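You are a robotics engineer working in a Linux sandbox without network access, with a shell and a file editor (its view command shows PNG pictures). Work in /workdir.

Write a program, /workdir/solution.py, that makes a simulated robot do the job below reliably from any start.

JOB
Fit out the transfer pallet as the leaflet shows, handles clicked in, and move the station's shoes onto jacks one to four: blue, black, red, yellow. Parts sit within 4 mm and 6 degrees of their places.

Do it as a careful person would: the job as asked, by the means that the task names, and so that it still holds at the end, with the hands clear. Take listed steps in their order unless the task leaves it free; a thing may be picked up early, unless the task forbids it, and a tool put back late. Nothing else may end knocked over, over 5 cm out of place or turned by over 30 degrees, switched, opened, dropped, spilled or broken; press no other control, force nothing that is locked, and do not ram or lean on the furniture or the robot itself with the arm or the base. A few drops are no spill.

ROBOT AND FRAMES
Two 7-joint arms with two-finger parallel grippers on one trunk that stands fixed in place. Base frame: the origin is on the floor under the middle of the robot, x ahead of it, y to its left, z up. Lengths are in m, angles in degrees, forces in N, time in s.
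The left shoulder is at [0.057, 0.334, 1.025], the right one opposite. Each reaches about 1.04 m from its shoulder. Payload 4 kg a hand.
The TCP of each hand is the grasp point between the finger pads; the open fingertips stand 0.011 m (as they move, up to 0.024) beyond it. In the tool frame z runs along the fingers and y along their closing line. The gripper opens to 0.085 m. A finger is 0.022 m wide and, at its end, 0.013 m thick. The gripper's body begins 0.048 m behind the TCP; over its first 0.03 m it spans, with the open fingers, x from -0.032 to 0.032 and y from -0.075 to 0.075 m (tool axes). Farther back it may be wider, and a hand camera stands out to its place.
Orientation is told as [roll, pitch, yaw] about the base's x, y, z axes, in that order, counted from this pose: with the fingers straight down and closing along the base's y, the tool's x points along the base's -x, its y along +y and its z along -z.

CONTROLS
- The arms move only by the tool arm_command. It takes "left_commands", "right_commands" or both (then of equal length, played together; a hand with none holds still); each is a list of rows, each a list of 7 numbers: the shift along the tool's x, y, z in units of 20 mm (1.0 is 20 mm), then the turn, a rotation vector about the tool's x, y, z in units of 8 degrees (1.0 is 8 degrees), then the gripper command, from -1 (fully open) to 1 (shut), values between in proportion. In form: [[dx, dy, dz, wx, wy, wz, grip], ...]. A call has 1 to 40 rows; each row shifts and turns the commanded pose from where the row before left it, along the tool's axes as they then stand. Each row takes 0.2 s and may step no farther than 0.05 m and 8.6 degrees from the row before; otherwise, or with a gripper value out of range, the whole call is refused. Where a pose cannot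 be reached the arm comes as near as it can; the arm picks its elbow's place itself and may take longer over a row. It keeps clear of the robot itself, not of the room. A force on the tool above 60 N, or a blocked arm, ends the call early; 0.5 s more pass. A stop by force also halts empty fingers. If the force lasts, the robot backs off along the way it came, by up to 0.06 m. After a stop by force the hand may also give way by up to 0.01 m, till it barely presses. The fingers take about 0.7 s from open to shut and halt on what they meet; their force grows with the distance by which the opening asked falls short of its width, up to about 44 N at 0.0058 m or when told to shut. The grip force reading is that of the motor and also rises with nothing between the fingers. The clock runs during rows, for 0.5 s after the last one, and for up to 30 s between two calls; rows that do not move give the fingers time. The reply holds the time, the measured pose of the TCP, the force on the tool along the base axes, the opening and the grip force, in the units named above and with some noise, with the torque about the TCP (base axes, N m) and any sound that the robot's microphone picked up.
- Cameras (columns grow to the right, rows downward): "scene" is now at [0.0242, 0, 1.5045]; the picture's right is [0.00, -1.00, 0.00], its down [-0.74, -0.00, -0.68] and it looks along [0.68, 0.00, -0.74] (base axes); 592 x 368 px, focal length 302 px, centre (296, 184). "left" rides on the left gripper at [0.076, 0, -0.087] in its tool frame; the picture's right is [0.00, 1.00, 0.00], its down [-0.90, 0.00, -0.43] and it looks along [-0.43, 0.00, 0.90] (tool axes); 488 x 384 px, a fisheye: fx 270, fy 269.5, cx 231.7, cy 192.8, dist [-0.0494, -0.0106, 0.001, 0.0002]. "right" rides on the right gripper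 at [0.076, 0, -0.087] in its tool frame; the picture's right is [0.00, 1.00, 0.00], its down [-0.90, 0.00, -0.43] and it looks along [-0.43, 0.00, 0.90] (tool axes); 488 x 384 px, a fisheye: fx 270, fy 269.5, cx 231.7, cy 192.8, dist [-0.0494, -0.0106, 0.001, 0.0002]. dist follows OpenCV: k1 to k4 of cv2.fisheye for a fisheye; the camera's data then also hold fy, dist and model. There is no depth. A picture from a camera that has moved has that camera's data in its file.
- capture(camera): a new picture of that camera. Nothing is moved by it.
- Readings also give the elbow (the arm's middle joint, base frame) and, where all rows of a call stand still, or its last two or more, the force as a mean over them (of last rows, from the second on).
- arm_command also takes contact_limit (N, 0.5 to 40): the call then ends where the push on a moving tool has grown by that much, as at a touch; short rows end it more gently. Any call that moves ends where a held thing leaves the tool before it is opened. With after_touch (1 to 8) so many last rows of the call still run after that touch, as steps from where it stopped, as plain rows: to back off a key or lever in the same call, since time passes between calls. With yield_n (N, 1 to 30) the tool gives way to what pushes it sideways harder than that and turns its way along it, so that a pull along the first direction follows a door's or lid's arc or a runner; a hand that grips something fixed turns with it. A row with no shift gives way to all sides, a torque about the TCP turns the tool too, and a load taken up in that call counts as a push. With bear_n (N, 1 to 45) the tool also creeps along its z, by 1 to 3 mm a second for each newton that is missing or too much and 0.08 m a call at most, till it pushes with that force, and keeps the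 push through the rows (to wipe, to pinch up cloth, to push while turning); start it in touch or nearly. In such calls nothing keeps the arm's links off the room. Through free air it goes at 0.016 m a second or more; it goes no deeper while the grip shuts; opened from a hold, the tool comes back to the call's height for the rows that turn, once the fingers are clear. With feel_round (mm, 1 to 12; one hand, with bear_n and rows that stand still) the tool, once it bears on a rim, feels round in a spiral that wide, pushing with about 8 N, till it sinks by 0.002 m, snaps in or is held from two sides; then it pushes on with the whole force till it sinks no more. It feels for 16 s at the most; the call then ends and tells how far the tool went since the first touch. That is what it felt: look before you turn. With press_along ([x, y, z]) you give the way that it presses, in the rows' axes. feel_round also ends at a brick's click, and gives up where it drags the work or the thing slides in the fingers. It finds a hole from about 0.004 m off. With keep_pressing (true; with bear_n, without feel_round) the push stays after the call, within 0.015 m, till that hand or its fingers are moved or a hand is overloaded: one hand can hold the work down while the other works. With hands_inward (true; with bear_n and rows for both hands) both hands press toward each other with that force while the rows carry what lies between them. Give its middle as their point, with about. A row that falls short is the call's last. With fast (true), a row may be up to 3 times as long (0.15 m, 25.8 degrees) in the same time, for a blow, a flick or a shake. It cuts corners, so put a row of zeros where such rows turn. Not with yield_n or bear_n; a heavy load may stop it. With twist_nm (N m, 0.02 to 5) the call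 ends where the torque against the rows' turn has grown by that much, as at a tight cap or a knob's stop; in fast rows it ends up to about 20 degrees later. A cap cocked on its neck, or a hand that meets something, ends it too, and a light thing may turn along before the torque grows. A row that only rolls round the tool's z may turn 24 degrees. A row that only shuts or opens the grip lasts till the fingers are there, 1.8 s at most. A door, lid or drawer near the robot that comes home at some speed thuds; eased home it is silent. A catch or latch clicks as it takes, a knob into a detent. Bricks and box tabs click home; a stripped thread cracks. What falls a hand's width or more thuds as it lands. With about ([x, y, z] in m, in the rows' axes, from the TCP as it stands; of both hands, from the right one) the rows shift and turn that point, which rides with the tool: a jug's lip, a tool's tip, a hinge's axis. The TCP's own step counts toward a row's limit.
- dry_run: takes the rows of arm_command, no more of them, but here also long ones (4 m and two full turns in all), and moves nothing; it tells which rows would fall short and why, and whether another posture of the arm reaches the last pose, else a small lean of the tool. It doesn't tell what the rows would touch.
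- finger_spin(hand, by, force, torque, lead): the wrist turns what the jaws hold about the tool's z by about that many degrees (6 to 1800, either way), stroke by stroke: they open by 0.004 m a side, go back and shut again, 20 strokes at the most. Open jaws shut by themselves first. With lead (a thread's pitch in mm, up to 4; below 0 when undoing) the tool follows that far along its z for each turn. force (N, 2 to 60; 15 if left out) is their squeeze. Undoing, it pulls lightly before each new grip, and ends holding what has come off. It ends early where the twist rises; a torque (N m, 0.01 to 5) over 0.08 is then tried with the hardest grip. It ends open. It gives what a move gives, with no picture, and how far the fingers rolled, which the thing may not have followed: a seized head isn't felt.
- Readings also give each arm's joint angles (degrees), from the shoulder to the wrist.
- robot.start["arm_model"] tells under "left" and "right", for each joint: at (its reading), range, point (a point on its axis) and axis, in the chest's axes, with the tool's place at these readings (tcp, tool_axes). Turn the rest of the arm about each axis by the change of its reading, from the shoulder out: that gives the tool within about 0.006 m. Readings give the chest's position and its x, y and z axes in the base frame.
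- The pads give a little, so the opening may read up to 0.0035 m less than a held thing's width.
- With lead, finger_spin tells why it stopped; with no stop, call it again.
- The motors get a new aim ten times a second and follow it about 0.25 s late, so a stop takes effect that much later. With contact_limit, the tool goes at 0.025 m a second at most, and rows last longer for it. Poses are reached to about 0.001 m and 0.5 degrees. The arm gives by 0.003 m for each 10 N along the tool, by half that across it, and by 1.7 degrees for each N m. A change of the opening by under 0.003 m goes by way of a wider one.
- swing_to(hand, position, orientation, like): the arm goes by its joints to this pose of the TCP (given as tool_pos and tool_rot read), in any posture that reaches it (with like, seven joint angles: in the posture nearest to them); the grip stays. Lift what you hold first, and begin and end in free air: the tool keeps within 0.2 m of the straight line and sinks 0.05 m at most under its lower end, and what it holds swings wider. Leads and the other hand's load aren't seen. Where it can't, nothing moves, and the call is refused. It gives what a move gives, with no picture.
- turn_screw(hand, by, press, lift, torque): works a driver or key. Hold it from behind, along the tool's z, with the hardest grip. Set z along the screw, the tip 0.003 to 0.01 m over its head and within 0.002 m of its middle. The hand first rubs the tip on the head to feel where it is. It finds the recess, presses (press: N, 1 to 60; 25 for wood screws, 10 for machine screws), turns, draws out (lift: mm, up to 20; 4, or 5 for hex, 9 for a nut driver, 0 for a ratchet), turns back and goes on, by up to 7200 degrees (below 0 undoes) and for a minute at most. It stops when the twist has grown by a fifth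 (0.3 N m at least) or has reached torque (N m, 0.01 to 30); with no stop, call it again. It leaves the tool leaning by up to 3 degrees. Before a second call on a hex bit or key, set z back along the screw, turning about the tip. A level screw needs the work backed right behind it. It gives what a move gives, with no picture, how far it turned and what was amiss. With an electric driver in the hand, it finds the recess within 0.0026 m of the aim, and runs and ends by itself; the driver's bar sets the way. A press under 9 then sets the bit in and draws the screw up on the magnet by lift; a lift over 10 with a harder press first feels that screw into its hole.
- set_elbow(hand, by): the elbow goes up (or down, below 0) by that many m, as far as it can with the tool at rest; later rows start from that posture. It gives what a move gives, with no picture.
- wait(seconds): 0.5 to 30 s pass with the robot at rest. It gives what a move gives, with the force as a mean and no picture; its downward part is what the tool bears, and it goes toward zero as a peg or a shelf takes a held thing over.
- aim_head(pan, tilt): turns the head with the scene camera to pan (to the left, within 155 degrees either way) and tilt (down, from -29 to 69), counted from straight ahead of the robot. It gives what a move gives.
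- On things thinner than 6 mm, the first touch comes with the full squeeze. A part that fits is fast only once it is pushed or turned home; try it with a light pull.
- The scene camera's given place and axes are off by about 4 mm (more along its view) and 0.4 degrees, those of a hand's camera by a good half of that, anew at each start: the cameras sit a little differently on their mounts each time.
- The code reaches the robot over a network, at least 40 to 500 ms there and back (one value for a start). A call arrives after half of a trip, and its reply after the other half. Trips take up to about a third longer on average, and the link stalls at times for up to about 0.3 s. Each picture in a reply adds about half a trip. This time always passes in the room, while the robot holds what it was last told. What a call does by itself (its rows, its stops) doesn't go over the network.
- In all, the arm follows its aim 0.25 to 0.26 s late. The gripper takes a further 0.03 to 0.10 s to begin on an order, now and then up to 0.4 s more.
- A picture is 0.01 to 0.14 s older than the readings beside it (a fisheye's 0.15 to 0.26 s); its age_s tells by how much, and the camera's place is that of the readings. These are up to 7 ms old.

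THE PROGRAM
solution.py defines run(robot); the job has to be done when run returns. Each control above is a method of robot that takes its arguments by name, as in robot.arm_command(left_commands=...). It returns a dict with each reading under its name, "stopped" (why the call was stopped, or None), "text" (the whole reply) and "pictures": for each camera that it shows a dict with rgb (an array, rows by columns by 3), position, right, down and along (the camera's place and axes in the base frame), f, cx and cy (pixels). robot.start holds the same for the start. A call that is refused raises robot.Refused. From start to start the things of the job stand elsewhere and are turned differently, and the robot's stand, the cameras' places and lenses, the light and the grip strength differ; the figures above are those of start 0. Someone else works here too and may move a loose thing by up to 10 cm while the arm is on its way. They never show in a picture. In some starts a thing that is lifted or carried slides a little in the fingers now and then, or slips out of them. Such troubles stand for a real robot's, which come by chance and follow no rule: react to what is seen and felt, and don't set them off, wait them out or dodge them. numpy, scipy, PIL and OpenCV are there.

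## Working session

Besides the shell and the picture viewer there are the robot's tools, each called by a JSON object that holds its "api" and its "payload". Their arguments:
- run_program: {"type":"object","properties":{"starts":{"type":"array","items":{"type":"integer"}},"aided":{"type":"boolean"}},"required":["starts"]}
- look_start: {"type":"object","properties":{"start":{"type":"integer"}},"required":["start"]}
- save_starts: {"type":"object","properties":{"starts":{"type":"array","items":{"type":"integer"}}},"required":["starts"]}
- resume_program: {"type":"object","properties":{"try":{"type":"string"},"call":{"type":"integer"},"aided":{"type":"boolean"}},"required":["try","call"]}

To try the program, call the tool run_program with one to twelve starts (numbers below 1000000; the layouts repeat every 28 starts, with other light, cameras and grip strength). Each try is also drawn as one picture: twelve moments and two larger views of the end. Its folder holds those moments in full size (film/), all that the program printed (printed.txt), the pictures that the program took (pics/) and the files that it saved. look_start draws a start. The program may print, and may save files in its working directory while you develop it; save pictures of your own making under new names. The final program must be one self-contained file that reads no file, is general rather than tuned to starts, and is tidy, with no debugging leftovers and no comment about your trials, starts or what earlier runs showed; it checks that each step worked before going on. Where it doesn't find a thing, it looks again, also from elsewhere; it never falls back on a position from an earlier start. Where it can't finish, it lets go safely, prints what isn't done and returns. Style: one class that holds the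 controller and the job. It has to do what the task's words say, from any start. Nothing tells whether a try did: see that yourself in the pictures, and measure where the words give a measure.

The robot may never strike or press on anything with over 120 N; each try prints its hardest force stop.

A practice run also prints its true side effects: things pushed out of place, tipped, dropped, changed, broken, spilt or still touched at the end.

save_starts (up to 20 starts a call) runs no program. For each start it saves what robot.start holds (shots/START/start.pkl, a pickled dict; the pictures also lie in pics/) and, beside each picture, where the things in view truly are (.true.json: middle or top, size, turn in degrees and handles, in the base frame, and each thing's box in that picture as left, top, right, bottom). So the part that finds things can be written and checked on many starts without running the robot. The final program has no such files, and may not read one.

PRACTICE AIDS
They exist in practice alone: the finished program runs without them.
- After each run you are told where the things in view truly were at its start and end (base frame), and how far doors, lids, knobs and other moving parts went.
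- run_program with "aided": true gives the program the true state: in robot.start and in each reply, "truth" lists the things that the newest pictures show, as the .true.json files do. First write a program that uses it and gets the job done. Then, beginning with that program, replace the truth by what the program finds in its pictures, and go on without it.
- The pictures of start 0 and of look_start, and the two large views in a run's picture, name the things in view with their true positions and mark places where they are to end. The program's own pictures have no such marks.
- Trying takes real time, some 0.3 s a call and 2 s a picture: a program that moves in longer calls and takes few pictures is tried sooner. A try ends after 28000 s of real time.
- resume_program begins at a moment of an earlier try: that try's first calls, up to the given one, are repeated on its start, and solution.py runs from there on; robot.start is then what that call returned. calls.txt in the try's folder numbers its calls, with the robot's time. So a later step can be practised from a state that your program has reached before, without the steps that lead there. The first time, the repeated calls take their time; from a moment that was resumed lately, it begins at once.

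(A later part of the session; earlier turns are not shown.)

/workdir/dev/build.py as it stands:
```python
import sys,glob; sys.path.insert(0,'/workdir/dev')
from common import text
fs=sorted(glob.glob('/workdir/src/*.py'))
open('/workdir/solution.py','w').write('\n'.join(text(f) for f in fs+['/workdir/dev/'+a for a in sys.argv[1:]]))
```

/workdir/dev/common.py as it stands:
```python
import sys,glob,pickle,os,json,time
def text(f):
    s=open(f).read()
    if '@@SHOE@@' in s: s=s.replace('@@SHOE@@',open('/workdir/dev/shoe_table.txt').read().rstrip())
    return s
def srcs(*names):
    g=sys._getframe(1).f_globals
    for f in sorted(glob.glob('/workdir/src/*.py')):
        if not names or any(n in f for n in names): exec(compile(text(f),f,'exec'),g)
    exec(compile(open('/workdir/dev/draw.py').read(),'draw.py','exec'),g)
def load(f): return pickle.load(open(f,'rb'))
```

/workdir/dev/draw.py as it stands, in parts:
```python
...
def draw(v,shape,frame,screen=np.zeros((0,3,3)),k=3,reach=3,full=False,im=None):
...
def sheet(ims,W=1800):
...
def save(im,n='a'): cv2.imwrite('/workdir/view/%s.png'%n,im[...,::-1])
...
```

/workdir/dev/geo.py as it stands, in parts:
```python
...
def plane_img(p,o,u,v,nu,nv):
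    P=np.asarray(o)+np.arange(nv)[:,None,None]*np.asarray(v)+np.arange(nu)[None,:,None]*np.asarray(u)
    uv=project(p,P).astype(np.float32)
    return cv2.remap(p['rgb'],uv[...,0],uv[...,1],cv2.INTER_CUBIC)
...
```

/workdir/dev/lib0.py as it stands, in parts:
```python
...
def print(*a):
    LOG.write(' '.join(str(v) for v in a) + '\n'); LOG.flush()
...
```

{"api": "run_program", "payload": {"starts": [1,2,3,8,11,14], "aided": true}}

```text
start 1: the program crashed; ended at 14 s after 4 calls; force stops 0; side effects: none; picture: runs/009_start1/film.png
truly, at the start (base frame, m): jack post middle [0.545, 0.23, 0.774], turned -175.0 degrees; toe rest middle [0.551, -0.088, 0.788], turned 168.0 degrees; jack post middle [0.67, 0.437, 0.774], turned -92.0 degrees; toe rest middle [0.539, -0.216, 0.788], turned -82.0 degrees; jack post middle [0.551, 0.411, 0.774], turned -124.0 degrees; toe rest middle [0.546, -0.385, 0.788], turned -113.0 degrees; jack post middle [0.593, 0.09, 0.778], turned -90.0 degrees; toe rest middle [0.555, -0.051, 0.788], turned -172.0 degrees; small lasted shoe middle [0.763, 0.381, 0.774], turned -104.0 degrees; small lasted shoe middle [0.759, 0.231, 0.828], turned 180.0 degrees; small lasted shoe middle [0.759, 0.143, 0.828], turned 180.0 degrees; small lasted shoe middle [0.759, 0.055, 0.828], turned 180.0 degrees; pallet handle middle [0.593, -0.255, 0.774], turned 0.0 degrees; pallet handle middle [0.593, -0.38, 0.774], turned 0.0 degrees; transfer pallet middle [0.76, -0.245, 0.752], turned -90.0 degrees
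truly, at the end (base frame, m): jack post middle [0.545, 0.23, 0.774], turned -175.0 degrees; toe rest middle [0.551, -0.088, 0.788], turned 168.0 degrees; jack post middle [0.67, 0.437, 0.774], turned -92.0 degrees; toe rest middle [0.539, -0.216, 0.788], turned -82.0 degrees; jack post middle [0.551, 0.411, 0.774], turned -124.0 degrees; toe rest middle [0.546, -0.385, 0.788], turned -113.0 degrees; jack post middle [0.593, 0.09, 0.778], turned -90.0 degrees; toe rest middle [0.555, -0.051, 0.788], turned -172.0 degrees; small lasted shoe middle [0.763, 0.381, 0.774], turned -104.0 degrees; small lasted shoe middle [0.759, 0.231, 0.828], turned 180.0 degrees; small lasted shoe middle [0.759, 0.143, 0.828], turned 180.0 degrees; small lasted shoe middle [0.759, 0.055, 0.828], turned 180.0 degrees; pallet handle middle [0.593, -0.255, 0.774], turned 0.0 degrees; pallet handle middle [0.593, -0.38, 0.774], turned 0.0 degrees
Traceback (most recent call last):
  File "solution.py", line 525, in run
    c=np.array([t['centre'] for t in p['truth'] if 'transfer' in t['name']][0])+[0,0,0.012]
               ~~~~~~~~~~~~~~~~~~~~~~~~~~~~~~~~~~~~~~~~~~~~~~~~~~~~~~~~~~~~^^^
IndexError: list index out of range

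start 2: the program crashed; ended at 12 s after 4 calls; force stops 0; side effects: none; picture: runs/009_start2/film.png
truly, at the start (base frame, m): jack post middle [0.658, 0.333, 0.774], turned 153.0 degrees; toe rest middle [0.633, -0.122, 0.788], turned -29.0 degrees; jack post middle [0.569, 0.284, 0.774], turned 162.0 degrees; toe rest middle [0.523, -0.345, 0.788], turned -69.0 degrees; jack post middle [0.55, 0.117, 0.774], turned -141.0 degrees; toe rest middle [0.633, -0.288, 0.788], turned 166.0 degrees; jack post middle [0.552, -0.102, 0.774], turned 162.0 degrees; toe rest middle [0.548, -0.392, 0.788], turned 60.0 degrees; small lasted shoe middle [0.749, 0.283, 0.771], turned -64.0 degrees; small lasted shoe middle [0.759, 0.131, 0.828], turned 180.0 degrees; small lasted shoe middle [0.759, 0.043, 0.828], turned 180.0 degrees; small lasted shoe middle [0.759, -0.045, 0.828], turned 180.0 degrees; pallet handle middle [0.593, -0.355, 0.774], turned 0.0 degrees; pallet handle middle [0.593, -0.48, 0.774], turned 0.0 degrees; transfer pallet middle [0.76, -0.345, 0.752], turned -90.0 degrees
truly, at the end (base frame, m): jack post middle [0.658, 0.333, 0.774], turned 153.0 degrees; toe rest middle [0.633, -0.122, 0.788], turned -29.0 degrees; jack post middle [0.569, 0.284, 0.774], turned 162.0 degrees; toe rest middle [0.523, -0.345, 0.788], turned -69.0 degrees; jack post middle [0.55, 0.117, 0.774], turned -141.0 degrees; toe rest middle [0.633, -0.288, 0.788], turned 166.0 degrees; jack post middle [0.552, -0.102, 0.774], turned 162.0 degrees; toe rest middle [0.548, -0.392, 0.788], turned 60.0 degrees; small lasted shoe middle [0.749, 0.283, 0.771], turned -64.0 degrees; small lasted shoe middle [0.759, 0.131, 0.828], turned 180.0 degrees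; small lasted shoe middle [0.759, 0.043, 0.828], turned 180.0 degrees; small lasted shoe middle [0.759, -0.045, 0.828], turned 180.0 degrees; pallet handle middle [0.593, -0.355, 0.774], turned 0.0 degrees; pallet handle middle [0.593, -0.48, 0.774], turned 0.0 degrees
Traceback (most recent call last):
  File "solution.py", line 525, in run
    c=np.array([t['centre'] for t in p['truth'] if 'transfer' in t['name']][0])+[0,0,0.012]
               ~~~~~~~~~~~~~~~~~~~~~~~~~~~~~~~~~~~~~~~~~~~~~~~~~~~~~~~~~~~~^^^
IndexError: list index out of range

start 3: the program crashed; ended at 15 s after 4 calls; force stops 0; side effects: none; picture: runs/009_start3/film.png
truly, at the start (base frame, m): jack post middle [0.593, 0.3, 0.778], turned -90.0 degrees; toe rest middle [0.638, -0.16, 0.788], turned -39.0 degrees; jack post middle [0.593, 0.23, 0.778], turned -90.0 degrees; toe rest middle [0.531, 0.183, 0.788], turned -65.0 degrees; jack post middle [0.61, 0.429, 0.774], turned -175.0 degrees; toe rest middle [0.549, -0.337, 0.788], turned 16.0 degrees; jack post middle [0.593, 0.09, 0.778], turned -90.0 degrees; toe rest middle [0.527, 0.03, 0.788], turned -15.0 degrees; small lasted shoe middle [0.825, 0.425, 0.772], turned 20.0 degrees; small lasted shoe middle [0.759, 0.231, 0.828], turned 180.0 degrees; small lasted shoe middle [0.759, 0.143, 0.828], turned 180.0 degrees; small lasted shoe middle [0.759, 0.055, 0.828], turned 180.0 degrees; pallet handle middle [0.593, -0.255, 0.774], turned 0.0 degrees; pallet handle middle [0.593, -0.38, 0.774], turned 0.0 degrees
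truly, at the end (base frame, m): jack post middle [0.593, 0.3, 0.778], turned -90.0 degrees; toe rest middle [0.638, -0.16, 0.788], turned -39.0 degrees; jack post middle [0.593, 0.23, 0.778], turned -90.0 degrees; toe rest middle [0.531, 0.183, 0.788], turned -65.0 degrees; jack post middle [0.61, 0.429, 0.774], turned -175.0 degrees; toe rest middle [0.549, -0.337, 0.788], turned 16.0 degrees; jack post middle [0.593, 0.09, 0.778], turned -90.0 degrees; toe rest middle [0.527, 0.03, 0.788], turned -15.0 degrees; small lasted shoe middle [0.825, 0.425, 0.772], turned 20.0 degrees; small lasted shoe middle [0.759, 0.231, 0.828], turned 180.0 degrees; small lasted shoe middle [0.759, 0.143, 0.828], turned 180.0 degrees; small lasted shoe middle [0.759, 0.055, 0.828], turned 180.0 degrees; pallet handle middle [0.593, -0.255, 0.774], turned 0.0 degrees; pallet handle middle [0.593, -0.38, 0.774], turned 0.0 degrees
Traceback (most recent call last):
  File "solution.py", line 525, in run
    c=np.array([t['centre'] for t in p['truth'] if 'transfer' in t['name']][0])+[0,0,0.012]
               ~~~~~~~~~~~~~~~~~~~~~~~~~~~~~~~~~~~~~~~~~~~~~~~~~~~~~~~~~~~~^^^
IndexError: list index out of range

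start 8: the program crashed; ended at 13 s after 4 calls; force stops 0; side effects: none; picture: runs/009_start8/film.png
truly, at the start (base frame, m): jack post middle [0.658, 0.315, 0.774], turned 144.0 degrees; toe rest middle [0.64, -0.071, 0.788], turned 103.0 degrees; jack post middle [0.639, 0.422, 0.774], turned -112.0 degrees; toe rest middle [0.637, -0.251, 0.788], turned -106.0 degrees; jack post middle [0.539, -0.051, 0.774], turned 164.0 degrees; toe rest middle [0.636, 0.097, 0.788], turned -9.0 degrees; jack post middle [0.539, 0.043, 0.774], turned 159.0 degrees; toe rest middle [0.655, -0.002, 0.788], turned 6.0 degrees; small lasted shoe middle [0.813, 0.433, 0.763], turned 167.0 degrees; small lasted shoe middle [0.545, 0.212, 0.772], turned -101.0 degrees; small lasted shoe middle [0.759, 0.143, 0.828], turned 180.0 degrees; small lasted shoe middle [0.759, 0.055, 0.828], turned 180.0 degrees; pallet handle middle [0.593, -0.255, 0.774], turned 0.0 degrees; pallet handle middle [0.593, -0.38, 0.774], turned 0.0 degrees
truly, at the end (base frame, m): jack post middle [0.658, 0.315, 0.774], turned 144.0 degrees; toe rest middle [0.64, -0.071, 0.788], turned 103.0 degrees; jack post middle [0.639, 0.422, 0.774], turned -112.0 degrees; toe rest middle [0.637, -0.251, 0.788], turned -106.0 degrees; jack post middle [0.539, -0.051, 0.774], turned 164.0 degrees; toe rest middle [0.636, 0.097, 0.788], turned -9.0 degrees; jack post middle [0.539, 0.043, 0.774], turned 159.0 degrees; toe rest middle [0.655, -0.002, 0.788], turned 6.0 degrees; small lasted shoe middle [0.813, 0.433, 0.763], turned 167.0 degrees; small lasted shoe middle [0.545, 0.212, 0.772], turned -101.0 degrees; small lasted shoe middle [0.759, 0.143, 0.828], turned 180.0 degrees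; small lasted shoe middle [0.759, 0.055, 0.828], turned 180.0 degrees; pallet handle middle [0.593, -0.255, 0.774], turned 0.0 degrees; pallet handle middle [0.593, -0.38, 0.774], turned 0.0 degrees
Traceback (most recent call last):
  File "solution.py", line 525, in run
    c=np.array([t['centre'] for t in p['truth'] if 'transfer' in t['name']][0])+[0,0,0.012]
               ~~~~~~~~~~~~~~~~~~~~~~~~~~~~~~~~~~~~~~~~~~~~~~~~~~~~~~~~~~~~^^^
IndexError: list index out of range

start 11: the program crashed; ended at 14 s after 4 calls; force stops 0; side effects: none; picture: runs/009_start11/film.png
truly, at the start (base frame, m): jack post middle [0.551, 0.29, 0.774], turned 170.0 degrees; toe rest middle [0.631, 0.264, 0.788], turned 53.0 degrees; jack post middle [0.571, 0.415, 0.774], turned -57.0 degrees; toe rest middle [0.53, -0.272, 0.788], turned -142.0 degrees; jack post middle [0.738, 0.436, 0.774], turned 44.0 degrees; toe rest middle [0.633, 0.031, 0.788], turned 123.0 degrees; jack post middle [0.541, 0.018, 0.774], turned 18.0 degrees; toe rest middle [0.63, -0.304, 0.788], turned 17.0 degrees; small lasted shoe middle [0.759, 0.319, 0.828], turned 180.0 degrees; small lasted shoe middle [0.759, 0.231, 0.828], turned 180.0 degrees; small lasted shoe middle [0.759, 0.143, 0.828], turned 180.0 degrees; small lasted shoe middle [0.759, 0.055, 0.828], turned 180.0 degrees; pallet handle middle [0.593, -0.255, 0.774], turned 0.0 degrees; pallet handle middle [0.593, -0.38, 0.774], turned 0.0 degrees; transfer pallet middle [0.76, -0.245, 0.752], turned -90.0 degrees
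truly, at the end (base frame, m): jack post middle [0.551, 0.29, 0.774], turned 170.0 degrees; toe rest middle [0.631, 0.264, 0.788], turned 53.0 degrees; jack post middle [0.571, 0.415, 0.774], turned -57.0 degrees; toe rest middle [0.53, -0.272, 0.788], turned -142.0 degrees; jack post middle [0.738, 0.436, 0.774], turned 44.0 degrees; toe rest middle [0.633, 0.031, 0.788], turned 123.0 degrees; jack post middle [0.541, 0.018, 0.774], turned 18.0 degrees; toe rest middle [0.63, -0.304, 0.788], turned 17.0 degrees; small lasted shoe middle [0.759, 0.319, 0.828], turned 180.0 degrees; small lasted shoe middle [0.759, 0.231, 0.828], turned 180.0 degrees; small lasted shoe middle [0.759, 0.143, 0.828], turned 180.0 degrees; small lasted shoe middle [0.759, 0.055, 0.828], turned 180.0 degrees; pallet handle middle [0.593, -0.255, 0.774], turned 0.0 degrees; pallet handle middle [0.593, -0.38, 0.774], turned 0.0 degrees
Traceback (most recent call last):
  File "solution.py", line 525, in run
    c=np.array([t['centre'] for t in p['truth'] if 'transfer' in t['name']][0])+[0,0,0.012]
               ~~~~~~~~~~~~~~~~~~~~~~~~~~~~~~~~~~~~~~~~~~~~~~~~~~~~~~~~~~~~^^^
IndexError: list index out of range

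start 14: the program crashed; ended at 14 s after 4 calls; force stops 0; side effects: none; picture: runs/009_start14/film.png
truly, at the start (base frame, m): jack post middle [0.593, 0.3, 0.778], turned -90.0 degrees; toe rest middle [0.543, -0.079, 0.788], turned -67.0 degrees; jack post middle [0.548, 0.228, 0.774], turned 51.0 degrees; toe rest middle [0.536, 0.003, 0.788], turned -82.0 degrees; jack post middle [0.593, 0.16, 0.778], turned -90.0 degrees; toe rest middle [0.552, -0.19, 0.788], turned -101.0 degrees; jack post middle [0.593, 0.09, 0.778], turned -90.0 degrees; toe rest middle [0.535, -0.322, 0.788], turned 165.0 degrees; small lasted shoe middle [0.617, 0.388, 0.772], turned -159.0 degrees; small lasted shoe middle [0.759, 0.231, 0.828], turned 180.0 degrees; small lasted shoe middle [0.759, 0.143, 0.828], turned 180.0 degrees; small lasted shoe middle [0.759, 0.055, 0.828], turned 180.0 degrees; pallet handle middle [0.593, -0.255, 0.774], turned 0.0 degrees; pallet handle middle [0.593, -0.38, 0.774], turned 0.0 degrees
truly, at the end (base frame, m): jack post middle [0.593, 0.3, 0.778], turned -90.0 degrees; toe rest middle [0.543, -0.079, 0.788], turned -67.0 degrees; jack post middle [0.548, 0.228, 0.774], turned 51.0 degrees; toe rest middle [0.536, 0.003, 0.788], turned -82.0 degrees; jack post middle [0.593, 0.16, 0.778], turned -90.0 degrees; toe rest middle [0.552, -0.19, 0.788], turned -101.0 degrees; jack post middle [0.593, 0.09, 0.778], turned -90.0 degrees; toe rest middle [0.535, -0.322, 0.788], turned 165.0 degrees; small lasted shoe middle [0.617, 0.388, 0.772], turned -159.0 degrees; small lasted shoe middle [0.759, 0.231, 0.828], turned 180.0 degrees; small lasted shoe middle [0.759, 0.143, 0.828], turned 180.0 degrees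; small lasted shoe middle [0.759, 0.055, 0.828], turned 180.0 degrees; pallet handle middle [0.593, -0.255, 0.774], turned 0.0 degrees; pallet handle middle [0.593, -0.38, 0.774], turned 0.0 degrees
Traceback (most recent call last):
  File "solution.py", line 525, in run
    c=np.array([t['centre'] for t in p['truth'] if 'transfer' in t['name']][0])+[0,0,0.012]
               ~~~~~~~~~~~~~~~~~~~~~~~~~~~~~~~~~~~~~~~~~~~~~~~~~~~~~~~~~~~~^^^
IndexError: list index out of range
```

```bash
cd /workdir; ls runs; cat runs/*start8/log.txt | cut -c1-220; grep -c "out of reach" runs/*/log.txt
```

```text
002_start1
004_start0
005_start0
006_start0
007_start0
009_start1
009_start11
009_start14
009_start2
009_start3
009_start8
left 6.2 [0.42 0.58 1.08] err 2.4 mm 0.37 deg [ 0.43 -4.91 42.29  9.37] [-36.2, -2.0, 1.5, 109.9, -5.3, 42.5, 10.5] [0.1, 0.6, 0.1]
right 12.2 [ 0.42 -0.58  1.08] err 1.8 mm 0.26 deg [ 0.43  4.91 42.29 -9.37] [-38.2, -1.7, -0.7, 109.8, -5.5, 42.4, 10.7] [0.4, 0.1, -0.3]
runs/006_start0/log.txt:1
runs/007_start0/log.txt:0
runs/009_start1/log.txt:0
runs/009_start11/log.txt:0
runs/009_start14/log.txt:0
runs/009_start2/log.txt:0
runs/009_start3/log.txt:0
runs/009_start8/log.txt:0
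```

```bash
cd /workdir; python3 - <<'EOF'
s=open('dev/s1.py').read()
s=s.replace("c=np.array([t['centre'] for t in p['truth'] if 'transfer' in t['name']][0])+[0,0,0.012]","c=np.array([0.76,0.01+max(t['centre'][1] for t in p['truth'] if 'handle' in t['name']),0.764])")
open('dev/s1.py','w').write(s)
EOF
python3 dev/build.py s1.py; rm -rf runs/009*
```

```text
(no output)
```

{"api": "run_program", "payload": {"starts": [1,2,3,8,11,14], "aided": true}}

```text
start 1: the program ran to its end; ended at 73 s after 42 calls; force stops 0; side effects: none; picture: runs/010_start1/film.png
truly, at the start (base frame, m): jack post middle [0.545, 0.23, 0.774], turned -175.0 degrees; toe rest middle [0.551, -0.088, 0.788], turned 168.0 degrees; jack post middle [0.67, 0.437, 0.774], turned -92.0 degrees; toe rest middle [0.539, -0.216, 0.788], turned -82.0 degrees; jack post middle [0.551, 0.411, 0.774], turned -124.0 degrees; toe rest middle [0.546, -0.385, 0.788], turned -113.0 degrees; jack post middle [0.593, 0.09, 0.778], turned -90.0 degrees; toe rest middle [0.555, -0.051, 0.788], turned -172.0 degrees; small lasted shoe middle [0.763, 0.381, 0.774], turned -104.0 degrees; small lasted shoe middle [0.759, 0.231, 0.828], turned 180.0 degrees; small lasted shoe middle [0.759, 0.143, 0.828], turned 180.0 degrees; small lasted shoe middle [0.759, 0.055, 0.828], turned 180.0 degrees; pallet handle middle [0.593, -0.255, 0.774], turned 0.0 degrees; pallet handle middle [0.593, -0.38, 0.774], turned 0.0 degrees; transfer pallet middle [0.76, -0.245, 0.752], turned -90.0 degrees
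truly, at the end (base frame, m): jack post middle [0.545, 0.23, 0.774], turned -175.0 degrees; toe rest middle [0.551, -0.088, 0.788], turned 168.0 degrees; jack post middle [0.67, 0.437, 0.774], turned -92.0 degrees; toe rest middle [0.539, -0.216, 0.788], turned -82.0 degrees; jack post middle [0.551, 0.411, 0.774], turned -124.0 degrees; toe rest middle [0.546, -0.385, 0.788], turned -113.0 degrees; jack post middle [0.593, 0.09, 0.778], turned -90.0 degrees; toe rest middle [0.555, -0.051, 0.788], turned -172.0 degrees; small lasted shoe middle [0.763, 0.381, 0.774], turned -104.0 degrees; small lasted shoe middle [0.759, 0.231, 0.828], turned 180.0 degrees; small lasted shoe middle [0.759, 0.143, 0.828], turned 180.0 degrees; small lasted shoe middle [0.759, 0.055, 0.828], turned 180.0 degrees; pallet handle middle [0.593, -0.255, 0.774], turned 0.0 degrees; pallet handle middle [0.593, -0.38, 0.774], turned 0.0 degrees

start 2: the program ran to its end; ended at 66 s after 42 calls; force stops 0; side effects: none; picture: runs/010_start2/film.png
truly, at the start (base frame, m): jack post middle [0.658, 0.333, 0.774], turned 153.0 degrees; toe rest middle [0.633, -0.122, 0.788], turned -29.0 degrees; jack post middle [0.569, 0.284, 0.774], turned 162.0 degrees; toe rest middle [0.523, -0.345, 0.788], turned -69.0 degrees; jack post middle [0.55, 0.117, 0.774], turned -141.0 degrees; toe rest middle [0.633, -0.288, 0.788], turned 166.0 degrees; jack post middle [0.552, -0.102, 0.774], turned 162.0 degrees; toe rest middle [0.548, -0.392, 0.788], turned 60.0 degrees; small lasted shoe middle [0.749, 0.283, 0.771], turned -64.0 degrees; small lasted shoe middle [0.759, 0.131, 0.828], turned 180.0 degrees; small lasted shoe middle [0.759, 0.043, 0.828], turned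 180.0 degrees; small lasted shoe middle [0.759, -0.045, 0.828], turned 180.0 degrees; pallet handle middle [0.593, -0.355, 0.774], turned 0.0 degrees; pallet handle middle [0.593, -0.48, 0.774], turned 0.0 degrees; transfer pallet middle [0.76, -0.345, 0.752], turned -90.0 degrees
truly, at the end (base frame, m): jack post middle [0.658, 0.333, 0.774], turned 153.0 degrees; toe rest middle [0.633, -0.122, 0.788], turned -29.0 degrees; jack post middle [0.569, 0.284, 0.774], turned 162.0 degrees; toe rest middle [0.523, -0.345, 0.788], turned -69.0 degrees; jack post middle [0.55, 0.117, 0.774], turned -141.0 degrees; toe rest middle [0.633, -0.288, 0.788], turned 166.0 degrees; jack post middle [0.552, -0.102, 0.774], turned 162.0 degrees; toe rest middle [0.548, -0.392, 0.788], turned 60.0 degrees; small lasted shoe middle [0.749, 0.283, 0.771], turned -64.0 degrees; small lasted shoe middle [0.759, 0.131, 0.828], turned 180.0 degrees; small lasted shoe middle [0.759, 0.043, 0.828], turned 180.0 degrees; small lasted shoe middle [0.759, -0.045, 0.828], turned 180.0 degrees; pallet handle middle [0.593, -0.355, 0.774], turned 0.0 degrees; pallet handle middle [0.593, -0.48, 0.774], turned 0.0 degrees

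start 3: the program ran to its end; ended at 85 s after 42 calls; force stops 0; side effects: none; picture: runs/010_start3/film.png
truly, at the start (base frame, m): jack post middle [0.593, 0.3, 0.778], turned -90.0 degrees; toe rest middle [0.638, -0.16, 0.788], turned -39.0 degrees; jack post middle [0.593, 0.23, 0.778], turned -90.0 degrees; toe rest middle [0.531, 0.183, 0.788], turned -65.0 degrees; jack post middle [0.61, 0.429, 0.774], turned -175.0 degrees; toe rest middle [0.549, -0.337, 0.788], turned 16.0 degrees; jack post middle [0.593, 0.09, 0.778], turned -90.0 degrees; toe rest middle [0.527, 0.03, 0.788], turned -15.0 degrees; small lasted shoe middle [0.825, 0.425, 0.772], turned 20.0 degrees; small lasted shoe middle [0.759, 0.231, 0.828], turned 180.0 degrees; small lasted shoe middle [0.759, 0.143, 0.828], turned 180.0 degrees; small lasted shoe middle [0.759, 0.055, 0.828], turned 180.0 degrees; pallet handle middle [0.593, -0.255, 0.774], turned 0.0 degrees; pallet handle middle [0.593, -0.38, 0.774], turned 0.0 degrees
truly, at the end (base frame, m): jack post middle [0.593, 0.3, 0.778], turned -90.0 degrees; toe rest middle [0.638, -0.16, 0.788], turned -39.0 degrees; jack post middle [0.593, 0.23, 0.778], turned -90.0 degrees; toe rest middle [0.531, 0.183, 0.788], turned -65.0 degrees; jack post middle [0.61, 0.429, 0.774], turned -175.0 degrees; toe rest middle [0.549, -0.337, 0.788], turned 16.0 degrees; jack post middle [0.593, 0.09, 0.778], turned -90.0 degrees; toe rest middle [0.527, 0.03, 0.788], turned -15.0 degrees; small lasted shoe middle [0.825, 0.425, 0.772], turned 20.0 degrees; small lasted shoe middle [0.759, 0.231, 0.828], turned 180.0 degrees; small lasted shoe middle [0.759, 0.143, 0.828], turned 180.0 degrees; small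 lasted shoe middle [0.759, 0.055, 0.828], turned 180.0 degrees; pallet handle middle [0.593, -0.255, 0.774], turned 0.0 degrees; pallet handle middle [0.593, -0.38, 0.774], turned 0.0 degrees

start 8: the program ran to its end; ended at 70 s after 42 calls; force stops 0; side effects: none; picture: runs/010_start8/film.png
truly, at the start (base frame, m): jack post middle [0.658, 0.315, 0.774], turned 144.0 degrees; toe rest middle [0.64, -0.071, 0.788], turned 103.0 degrees; jack post middle [0.639, 0.422, 0.774], turned -112.0 degrees; toe rest middle [0.637, -0.251, 0.788], turned -106.0 degrees; jack post middle [0.539, -0.051, 0.774], turned 164.0 degrees; toe rest middle [0.636, 0.097, 0.788], turned -9.0 degrees; jack post middle [0.539, 0.043, 0.774], turned 159.0 degrees; toe rest middle [0.655, -0.002, 0.788], turned 6.0 degrees; small lasted shoe middle [0.813, 0.433, 0.763], turned 167.0 degrees; small lasted shoe middle [0.545, 0.212, 0.772], turned -101.0 degrees; small lasted shoe middle [0.759, 0.143, 0.828], turned 180.0 degrees; small lasted shoe middle [0.759, 0.055, 0.828], turned 180.0 degrees; pallet handle middle [0.593, -0.255, 0.774], turned 0.0 degrees; pallet handle middle [0.593, -0.38, 0.774], turned 0.0 degrees
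truly, at the end (base frame, m): jack post middle [0.658, 0.315, 0.774], turned 144.0 degrees; toe rest middle [0.64, -0.071, 0.788], turned 103.0 degrees; jack post middle [0.639, 0.422, 0.774], turned -112.0 degrees; toe rest middle [0.637, -0.251, 0.788], turned -106.0 degrees; jack post middle [0.539, -0.051, 0.774], turned 164.0 degrees; toe rest middle [0.636, 0.097, 0.788], turned -9.0 degrees; jack post middle [0.539, 0.043, 0.774], turned 159.0 degrees; toe rest middle [0.655, -0.002, 0.788], turned 6.0 degrees; small lasted shoe middle [0.813, 0.433, 0.763], turned 167.0 degrees; small lasted shoe middle [0.545, 0.212, 0.772], turned -101.0 degrees; small lasted shoe middle [0.759, 0.143, 0.828], turned 180.0 degrees; small lasted shoe middle [0.759, 0.055, 0.828], turned 180.0 degrees; pallet handle middle [0.593, -0.255, 0.774], turned 0.0 degrees; pallet handle middle [0.593, -0.38, 0.774], turned 0.0 degrees

start 11: the program ran to its end; ended at 76 s after 42 calls; force stops 0; side effects: none; picture: runs/010_start11/film.png
truly, at the start (base frame, m): jack post middle [0.551, 0.29, 0.774], turned 170.0 degrees; toe rest middle [0.631, 0.264, 0.788], turned 53.0 degrees; jack post middle [0.571, 0.415, 0.774], turned -57.0 degrees; toe rest middle [0.53, -0.272, 0.788], turned -142.0 degrees; jack post middle [0.738, 0.436, 0.774], turned 44.0 degrees; toe rest middle [0.633, 0.031, 0.788], turned 123.0 degrees; jack post middle [0.541, 0.018, 0.774], turned 18.0 degrees; toe rest middle [0.63, -0.304, 0.788], turned 17.0 degrees; small lasted shoe middle [0.759, 0.319, 0.828], turned 180.0 degrees; small lasted shoe middle [0.759, 0.231, 0.828], turned 180.0 degrees; small lasted shoe middle [0.759, 0.143, 0.828], turned 180.0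 degrees; small lasted shoe middle [0.759, 0.055, 0.828], turned 180.0 degrees; pallet handle middle [0.593, -0.255, 0.774], turned 0.0 degrees; pallet handle middle [0.593, -0.38, 0.774], turned 0.0 degrees; transfer pallet middle [0.76, -0.245, 0.752], turned -90.0 degrees
truly, at the end (base frame, m): jack post middle [0.551, 0.29, 0.774], turned 170.0 degrees; toe rest middle [0.631, 0.264, 0.788], turned 53.0 degrees; jack post middle [0.571, 0.415, 0.774], turned -57.0 degrees; toe rest middle [0.53, -0.272, 0.788], turned -142.0 degrees; jack post middle [0.738, 0.436, 0.774], turned 44.0 degrees; toe rest middle [0.633, 0.031, 0.788], turned 123.0 degrees; jack post middle [0.541, 0.018, 0.774], turned 18.0 degrees; toe rest middle [0.63, -0.304, 0.788], turned 17.0 degrees; small lasted shoe middle [0.759, 0.319, 0.828], turned 180.0 degrees; small lasted shoe middle [0.759, 0.231, 0.828], turned 180.0 degrees; small lasted shoe middle [0.759, 0.143, 0.828], turned 180.0 degrees; small lasted shoe middle [0.759, 0.055, 0.828], turned 180.0 degrees; pallet handle middle [0.593, -0.255, 0.774], turned 0.0 degrees; pallet handle middle [0.593, -0.38, 0.774], turned 0.0 degrees

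start 14: the program ran to its end; ended at 81 s after 42 calls; force stops 0; side effects: none; picture: runs/010_start14/film.png
truly, at the start (base frame, m): jack post middle [0.593, 0.3, 0.778], turned -90.0 degrees; toe rest middle [0.543, -0.079, 0.788], turned -67.0 degrees; jack post middle [0.548, 0.228, 0.774], turned 51.0 degrees; toe rest middle [0.536, 0.003, 0.788], turned -82.0 degrees; jack post middle [0.593, 0.16, 0.778], turned -90.0 degrees; toe rest middle [0.552, -0.19, 0.788], turned -101.0 degrees; jack post middle [0.593, 0.09, 0.778], turned -90.0 degrees; toe rest middle [0.535, -0.322, 0.788], turned 165.0 degrees; small lasted shoe middle [0.617, 0.388, 0.772], turned -159.0 degrees; small lasted shoe middle [0.759, 0.231, 0.828], turned 180.0 degrees; small lasted shoe middle [0.759, 0.143, 0.828], turned 180.0 degrees; small lasted shoe middle [0.759, 0.055, 0.828], turned 180.0 degrees; pallet handle middle [0.593, -0.255, 0.774], turned 0.0 degrees; pallet handle middle [0.593, -0.38, 0.774], turned 0.0 degrees
truly, at the end (base frame, m): jack post middle [0.593, 0.3, 0.778], turned -90.0 degrees; toe rest middle [0.543, -0.079, 0.788], turned -67.0 degrees; jack post middle [0.548, 0.228, 0.774], turned 51.0 degrees; toe rest middle [0.536, 0.003, 0.788], turned -82.0 degrees; jack post middle [0.593, 0.16, 0.778], turned -90.0 degrees; toe rest middle [0.552, -0.19, 0.788], turned -101.0 degrees; jack post middle [0.593, 0.09, 0.778], turned -90.0 degrees; toe rest middle [0.535, -0.322, 0.788], turned 165.0 degrees; small lasted shoe middle [0.617, 0.388, 0.772], turned -159.0 degrees; small lasted shoe middle [0.759, 0.231, 0.828], turned 180.0 degrees; small lasted shoe middle [0.759, 0.143, 0.828], turned 180.0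 degrees; small lasted shoe middle [0.759, 0.055, 0.828], turned 180.0 degrees; pallet handle middle [0.593, -0.255, 0.774], turned 0.0 degrees; pallet handle middle [0.593, -0.38, 0.774], turned 0.0 degrees
```

```bash
cd /workdir; cat runs/*start8/log.txt | cut -c1-170; grep -c "out of reach" runs/010*/log.txt
```

```text
left 6.1 [0.42 0.58 1.08] err 2.2 mm 0.40 deg [ 0.43 -4.91 42.29  9.37] [-36.2, -2.1, 1.5, 110.2, -5.5, 42.2, 10.7] [0.1, 0.6, 0.0]
right 12.2 [ 0.42 -0.58  1.08] err 2.0 mm 0.28 deg [ 0.43  4.91 42.29 -9.37] [-38.3, -1.8, -0.8, 109.8, -5.4, 42.3, 10.3] [0.5, -0.9, 0.1]
right 16.0 [ 0.554 -0.415  0.977] err 1.0 mm 0.22 deg [  0.47   6.19  40.34 -15.81] [-24.2, 18.4, -15.2, 102.2, 1.9, 40.5, 9.3] [0.9, 0.1, -0.1]
  settled [0.3 0.2 1. ] [-0.1 -0.2 -0. ]
right 19.4 [ 0.686 -0.25   0.904] err 0.8 mm 0.30 deg [  0.56 -49.59  54.76  85.27] [45.8, 48.7, 38.7, 82.3, 13.8, 42.8, -60.4] [0.2, 0.8, -1.1]
  settled [ 0.2  0.9 -0.3] [ 0.23 -0.11 -0.19]
right 22.2 [ 0.722 -0.245  0.857] err 1.5 mm 0.39 deg [ 0.58 -5.12 37.25 12.62] [9.8, 45.3, 2.0, 77.8, 3.0, 37.3, -10.6] [-0.2, 0.5, 1.1]
  settled [-0.1  1.5 -0.5] [ 0.  -0.1 -0. ]
right 27.0 [ 0.722 -0.296  0.896] err 2.3 mm 0.28 deg [   0.66   46.07   77.61 -110.87] [-32.8, 67.7, -49.4, 53.0, -0.2, 68.6, 89.3] [0.3, 0.0, 0.9]
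  settled [-0.1  1.1  1.3] [ 0.1 -0.2  0. ]
right 31.2 [ 0.554 -0.125  0.977] err 1.0 mm 0.34 deg [  0.5  -13.12  45.56  36.08] [39.9, 22.5, 17.1, 95.9, 3.0, 44.2, -26.9] [0.6, -0.7, -0.1]
  settled [ 0.4 -0.8  0.9] [-0.03  0.1  -0.19]
right 35.6 [ 0.42 -0.58  1.08] err 1.9 mm 0.40 deg [ 0.43  4.91 42.29 -9.37] [11.3, -4.2, 46.5, 110.7, -0.3, 42.5, 6.5] [0.5, 0.4, -1.2]
left 38.2 [0.554 0.455 0.977] err 0.5 mm 0.41 deg [ 0.47 -8.82 41.53 22.94] [-26.3, 19.0, -10.9, 101.0, -2.9, 41.0, 18.1] [0.7, 0.1, -0.2]
  settled [ 0.3 -0.7  0.2] [ 0.3  -0.   -0.28]
left 41.2 [0.702 0.375 0.997] err 3.6 mm 0.41 deg [ 0.55 -4.07 36.16  7.44] [-10.1, 29.2, -7.3, 84.8, 2.4, 36.4, 3.1] [-0.3, 0.8, -0.9]
  settled [ 1.6 -3.5 -1.3] [ 0.4  0.  -0. ]
left 45.3 [0.554 0.155 0.977] err 1.6 mm 0.55 deg [  0.49  11.89  43.99 -32.03] [23.1, 20.7, -1.4, 97.9, 12.7, 43.4, -32.4] [0.9, 0.0, 0.4]
  settled [ 1.4 -0.7  0.2] [-0.13  0.5  -0.19]
left 48.9 [0.702 0.085 0.997] err 2.3 mm 0.20 deg [  0.6   18.37  46.11 -36.79] [27.3, 36.0, 1.7, 72.5, 16.5, 45.3, -34.9] [0.8, 1.1, 0.2]
  settled [ 0.8 -2.1  0.1] [-0.1   0.    0.17]
left 54.0 [ 0.666 -0.086  0.913] err 1.6 mm 0.26 deg [ 0.63  3.42 44.41 92.41] [20.7, 51.9, -33.1, 63.1, 38.8, 49.0, 72.5] [-0.3, 0.2, 0.3]
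  settled [-1.4  0.3 -1.6] [ 0.21 -0.02 -0.3 ]
left 58.6 [ 0.738 -0.023  0.876] err 1.4 mm 0.22 deg [  0.64 -65.59  57.97 107.71] [-11.5, 75.9, -61.1, 57.5, 7.7, 41.8, 72.6] [0.8, -0.1, -0.7]
  settled [ 1.  0. -1.] [ 0.18 -0.1  -0.06]
left 64.1 [ 0.681 -0.075  0.917] err 1.7 mm 0.33 deg [   0.65   14.76   51.34 -105.15] [47.6, 50.9, 23.3, 58.5, -8.9, 49.9, -92.0] [-0.9, 0.2, 0.2]
  settled [ 1.2 -0.9 -0. ] [-0.36  0.12  0.21]
left 69.9 [0.42 0.58 1.08] err 2.0 mm 0.33 deg [ 0.43 -4.91 42.29  9.37] [14.5, -5.0, 49.2, 111.1, 1.2, 42.1, 4.8] [-0.3, -0.6, -0.3]
runs/010_start1/log.txt:0
runs/010_start11/log.txt:0
runs/010_start14/log.txt:0
runs/010_start2/log.txt:0
runs/010_start3/log.txt:0
runs/010_start8/log.txt:0
```

```bash
cd /workdir; cat > dev/t6.py <<'EOF'
import sys; sys.path.insert(0,'dev')
from common import *
srcs('10_')
ims=[load('runs/010_start8/v%02d.pkl'%k)['rgb'] for k in (0,1,3,6,7,8,9,10)]
ims+=[load('runs/010_start%d/v%02d.pkl'%(s,k))['rgb'] for s,k in ((1,7),(2,7),(3,7),(11,7),(14,7),(2,5),(3,5),(14,5))]
save(sheet(ims,2060))
for s in (1,2,3,8,11,14):
    out=[]
    for k in (0,1,2,3,5,6,7,9,11):
        im=load('runs/010_start%d/v%02d.pkl'%(s,k))['rgb']; h,sa,v=cv2.split(cv2.cvtColor(im.astype(np.float32)/255,cv2.COLOR_RGB2HSV))
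        m=(h>18)&(h<48)&(sa>0.2)&(sa<0.7)&(v>0.25); out.append(' '.join('%3d'%u for u in np.median(im[m],0)))
    print(s,' | '.join(out))
EOF
python3 dev/t6.py
```

```text
1 137 115  83 | 160 132  93 | 140 114  79 | 140 115  82 | 142 118  84 | 162 135  97 | 134 108  75 | 120  97  69 | 102  81  55
2 146 116  84 | 142 119  89 | 129 107  78 | 139 117  86 | 134 112  85 | 136 116  87 | 134 112  83 | 121 100  74 | 120  99  72
3 161 133  94 | 158 128  93 | 154 124  86 | 156 126  89 | 145 118  86 | 170 141 104 | 168 139  99 | 151 124  88 | 154 126  87
8 170 134  94 | 169 134  93 | 168 134  92 | 184 147 103 | 163 130  92 | 175 140 100 | 164 130  90 | 182 144 101 | 141 111  75
11 145 117  79 | 193 153 106 | 182 144  96 | 186 148 100 | 181 144 100 | 227 187 133 | 206 168 117 | 184 150 103 | 174 141  93
14 139 114  80 | 154 122  87 | 143 113  77 | 158 125  86 | 143 114  82 | 175 149 108 | 157 132  91 | 158 131  91 | 135 111  76
```

View /workdir/view/a.png

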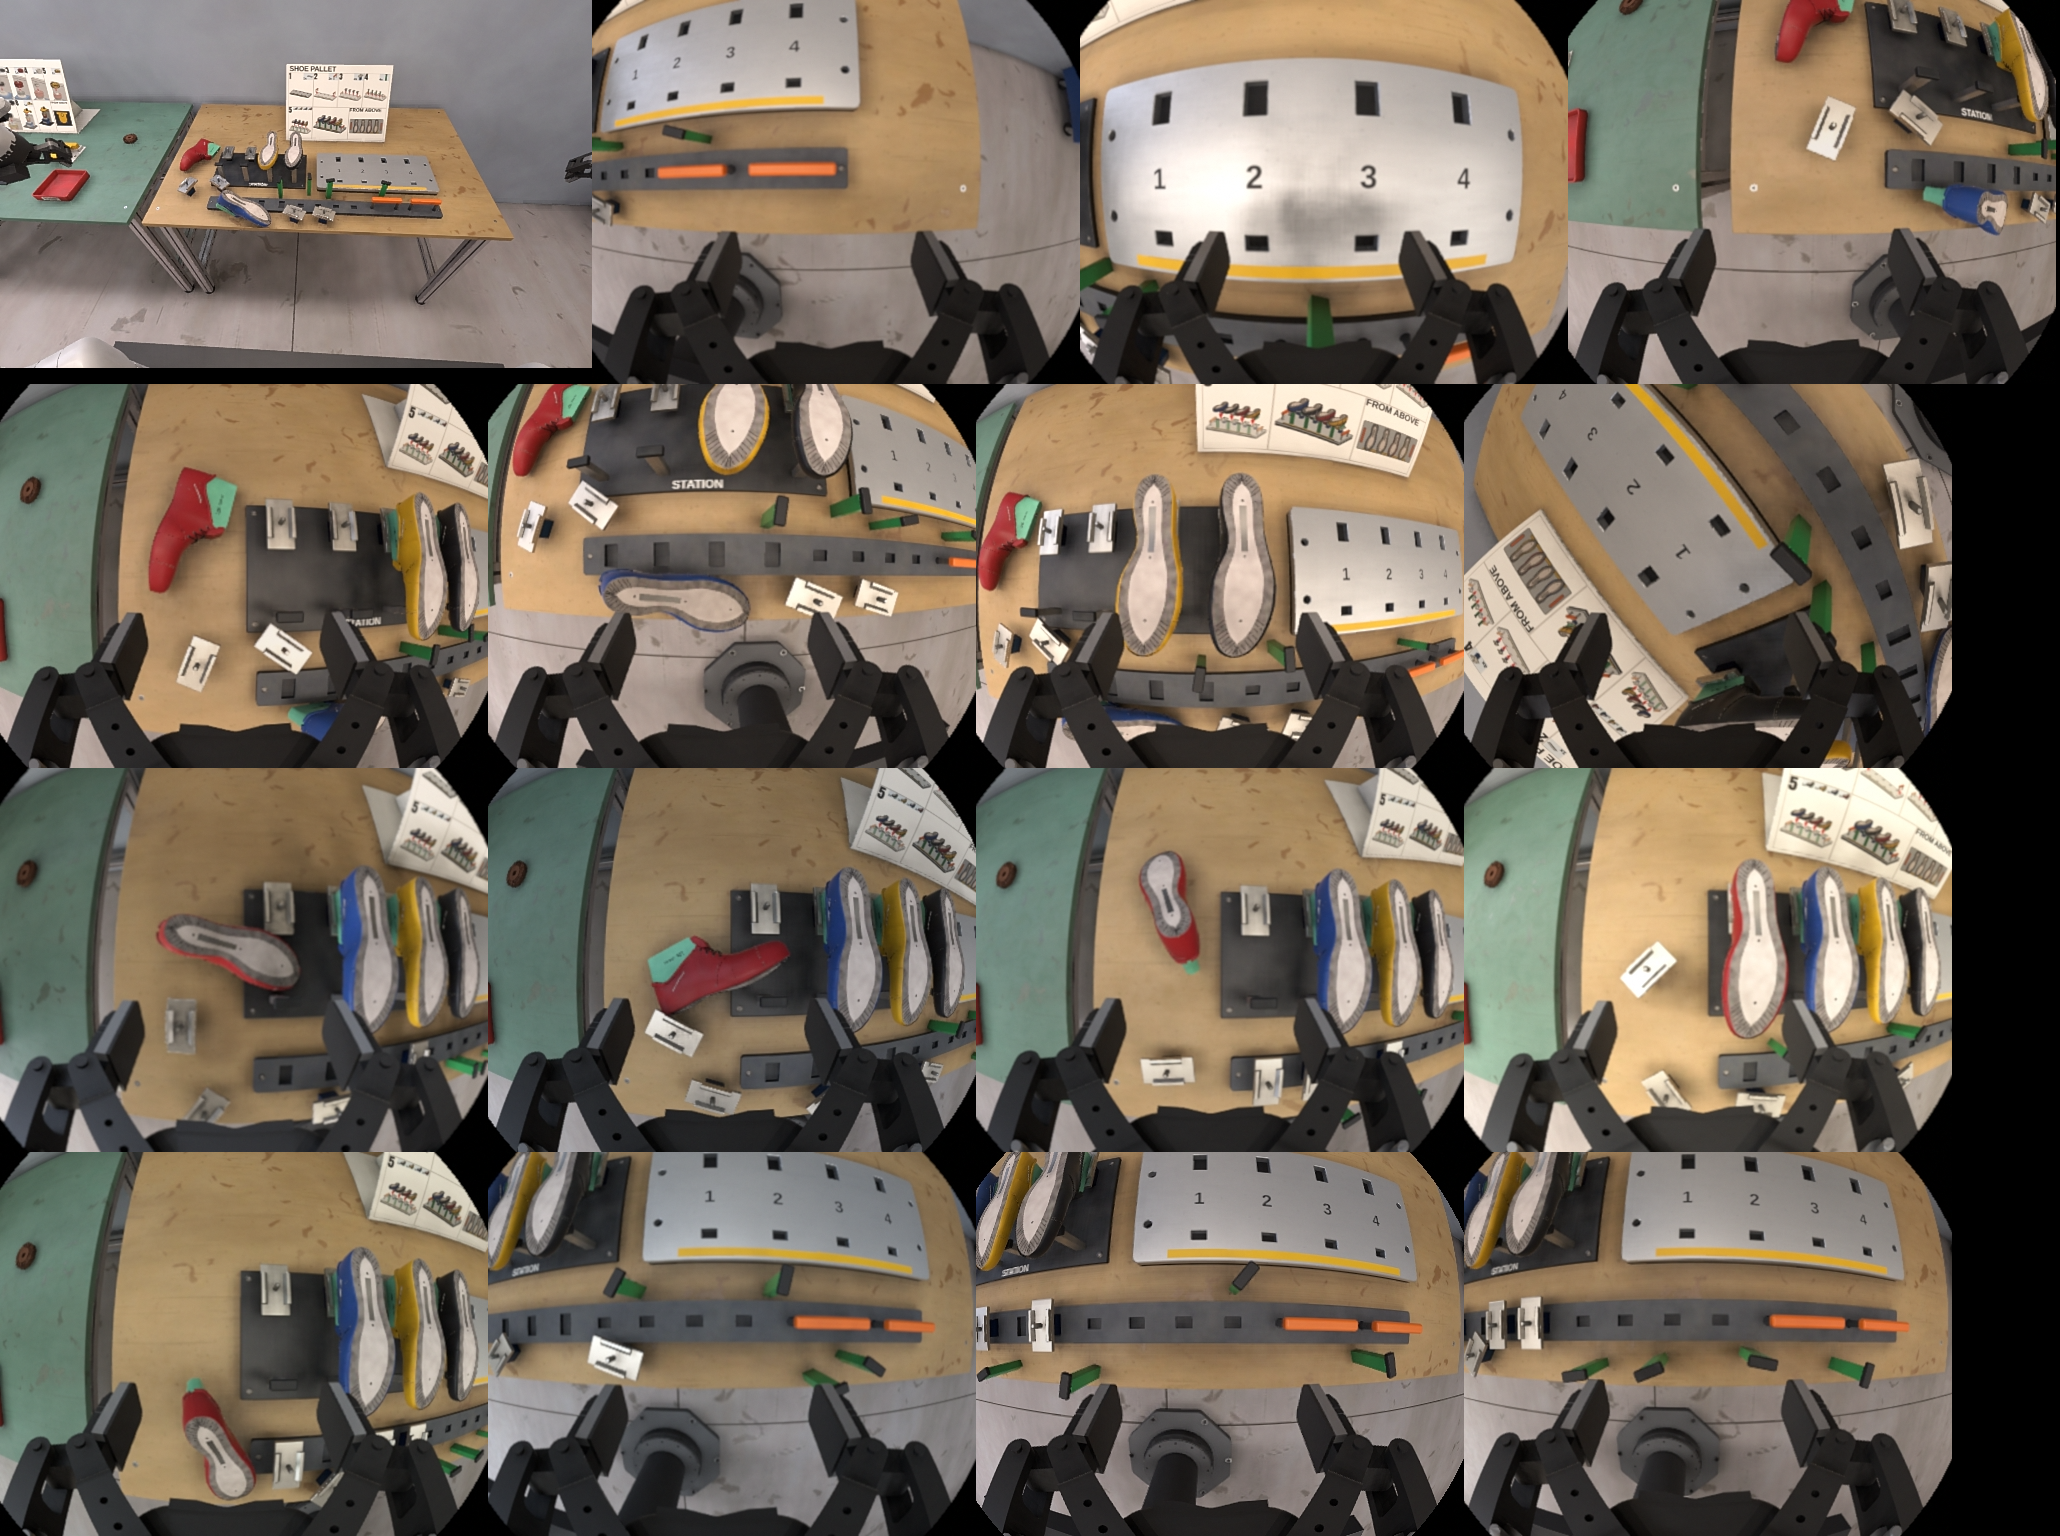

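```bash
cd /workdir; cat > dev/t7.py <<'EOF'
import sys; sys.path.insert(0,'dev')
from common import *
import geo
def ortho(f,z,x0,x1,y0,y1,res=0.0005):
    p=load(f); o=geo.plane_img(p,[x1,y1,z],[0,-res,0],[-res,0,0],int((y1-y0)/res),int((x1-x0)/res)).copy()
    n=int(round(0.01/res))
    for i in range(0,o.shape[1],n): o[:6 if (i//n)%5 else 14,i]=(0,255,255); o[::10,i]=(0,255,255) if (i//n)%5==0 else o[::10,i]
    for i in range(0,o.shape[0],n): o[i,:6 if (i//n)%5 else 14]=(0,255,255); o[i,::10]=(0,255,255) if (i//n)%5==0 else o[i,::10]
    return o
import cv2,numpy as np
R='runs/010_start8/'; y=-0.245
A=ortho(R+'v08.pkl',0.758,0.55,0.65,y+0.1,y+0.6); B=ortho(R+'v01.pkl',0.758,0.55,0.65,y-0.25,y+0.1); 
C=ortho(R+'v07.pkl',0.746,0.65,0.9,y+0.35,y+0.65); D=ortho(R+'v09.pkl',0.746,0.65,0.9,y+0.2,y+0.45); E=ortho(R+'v07.pkl',0.83,0.65,0.9,y+0.35,y+0.65)
exec(open('dev/draw.py').read()); save(sheet([A,B,C,D,E],1700))
EOF
python3 dev/t7.py
```

```text
(no output)
```

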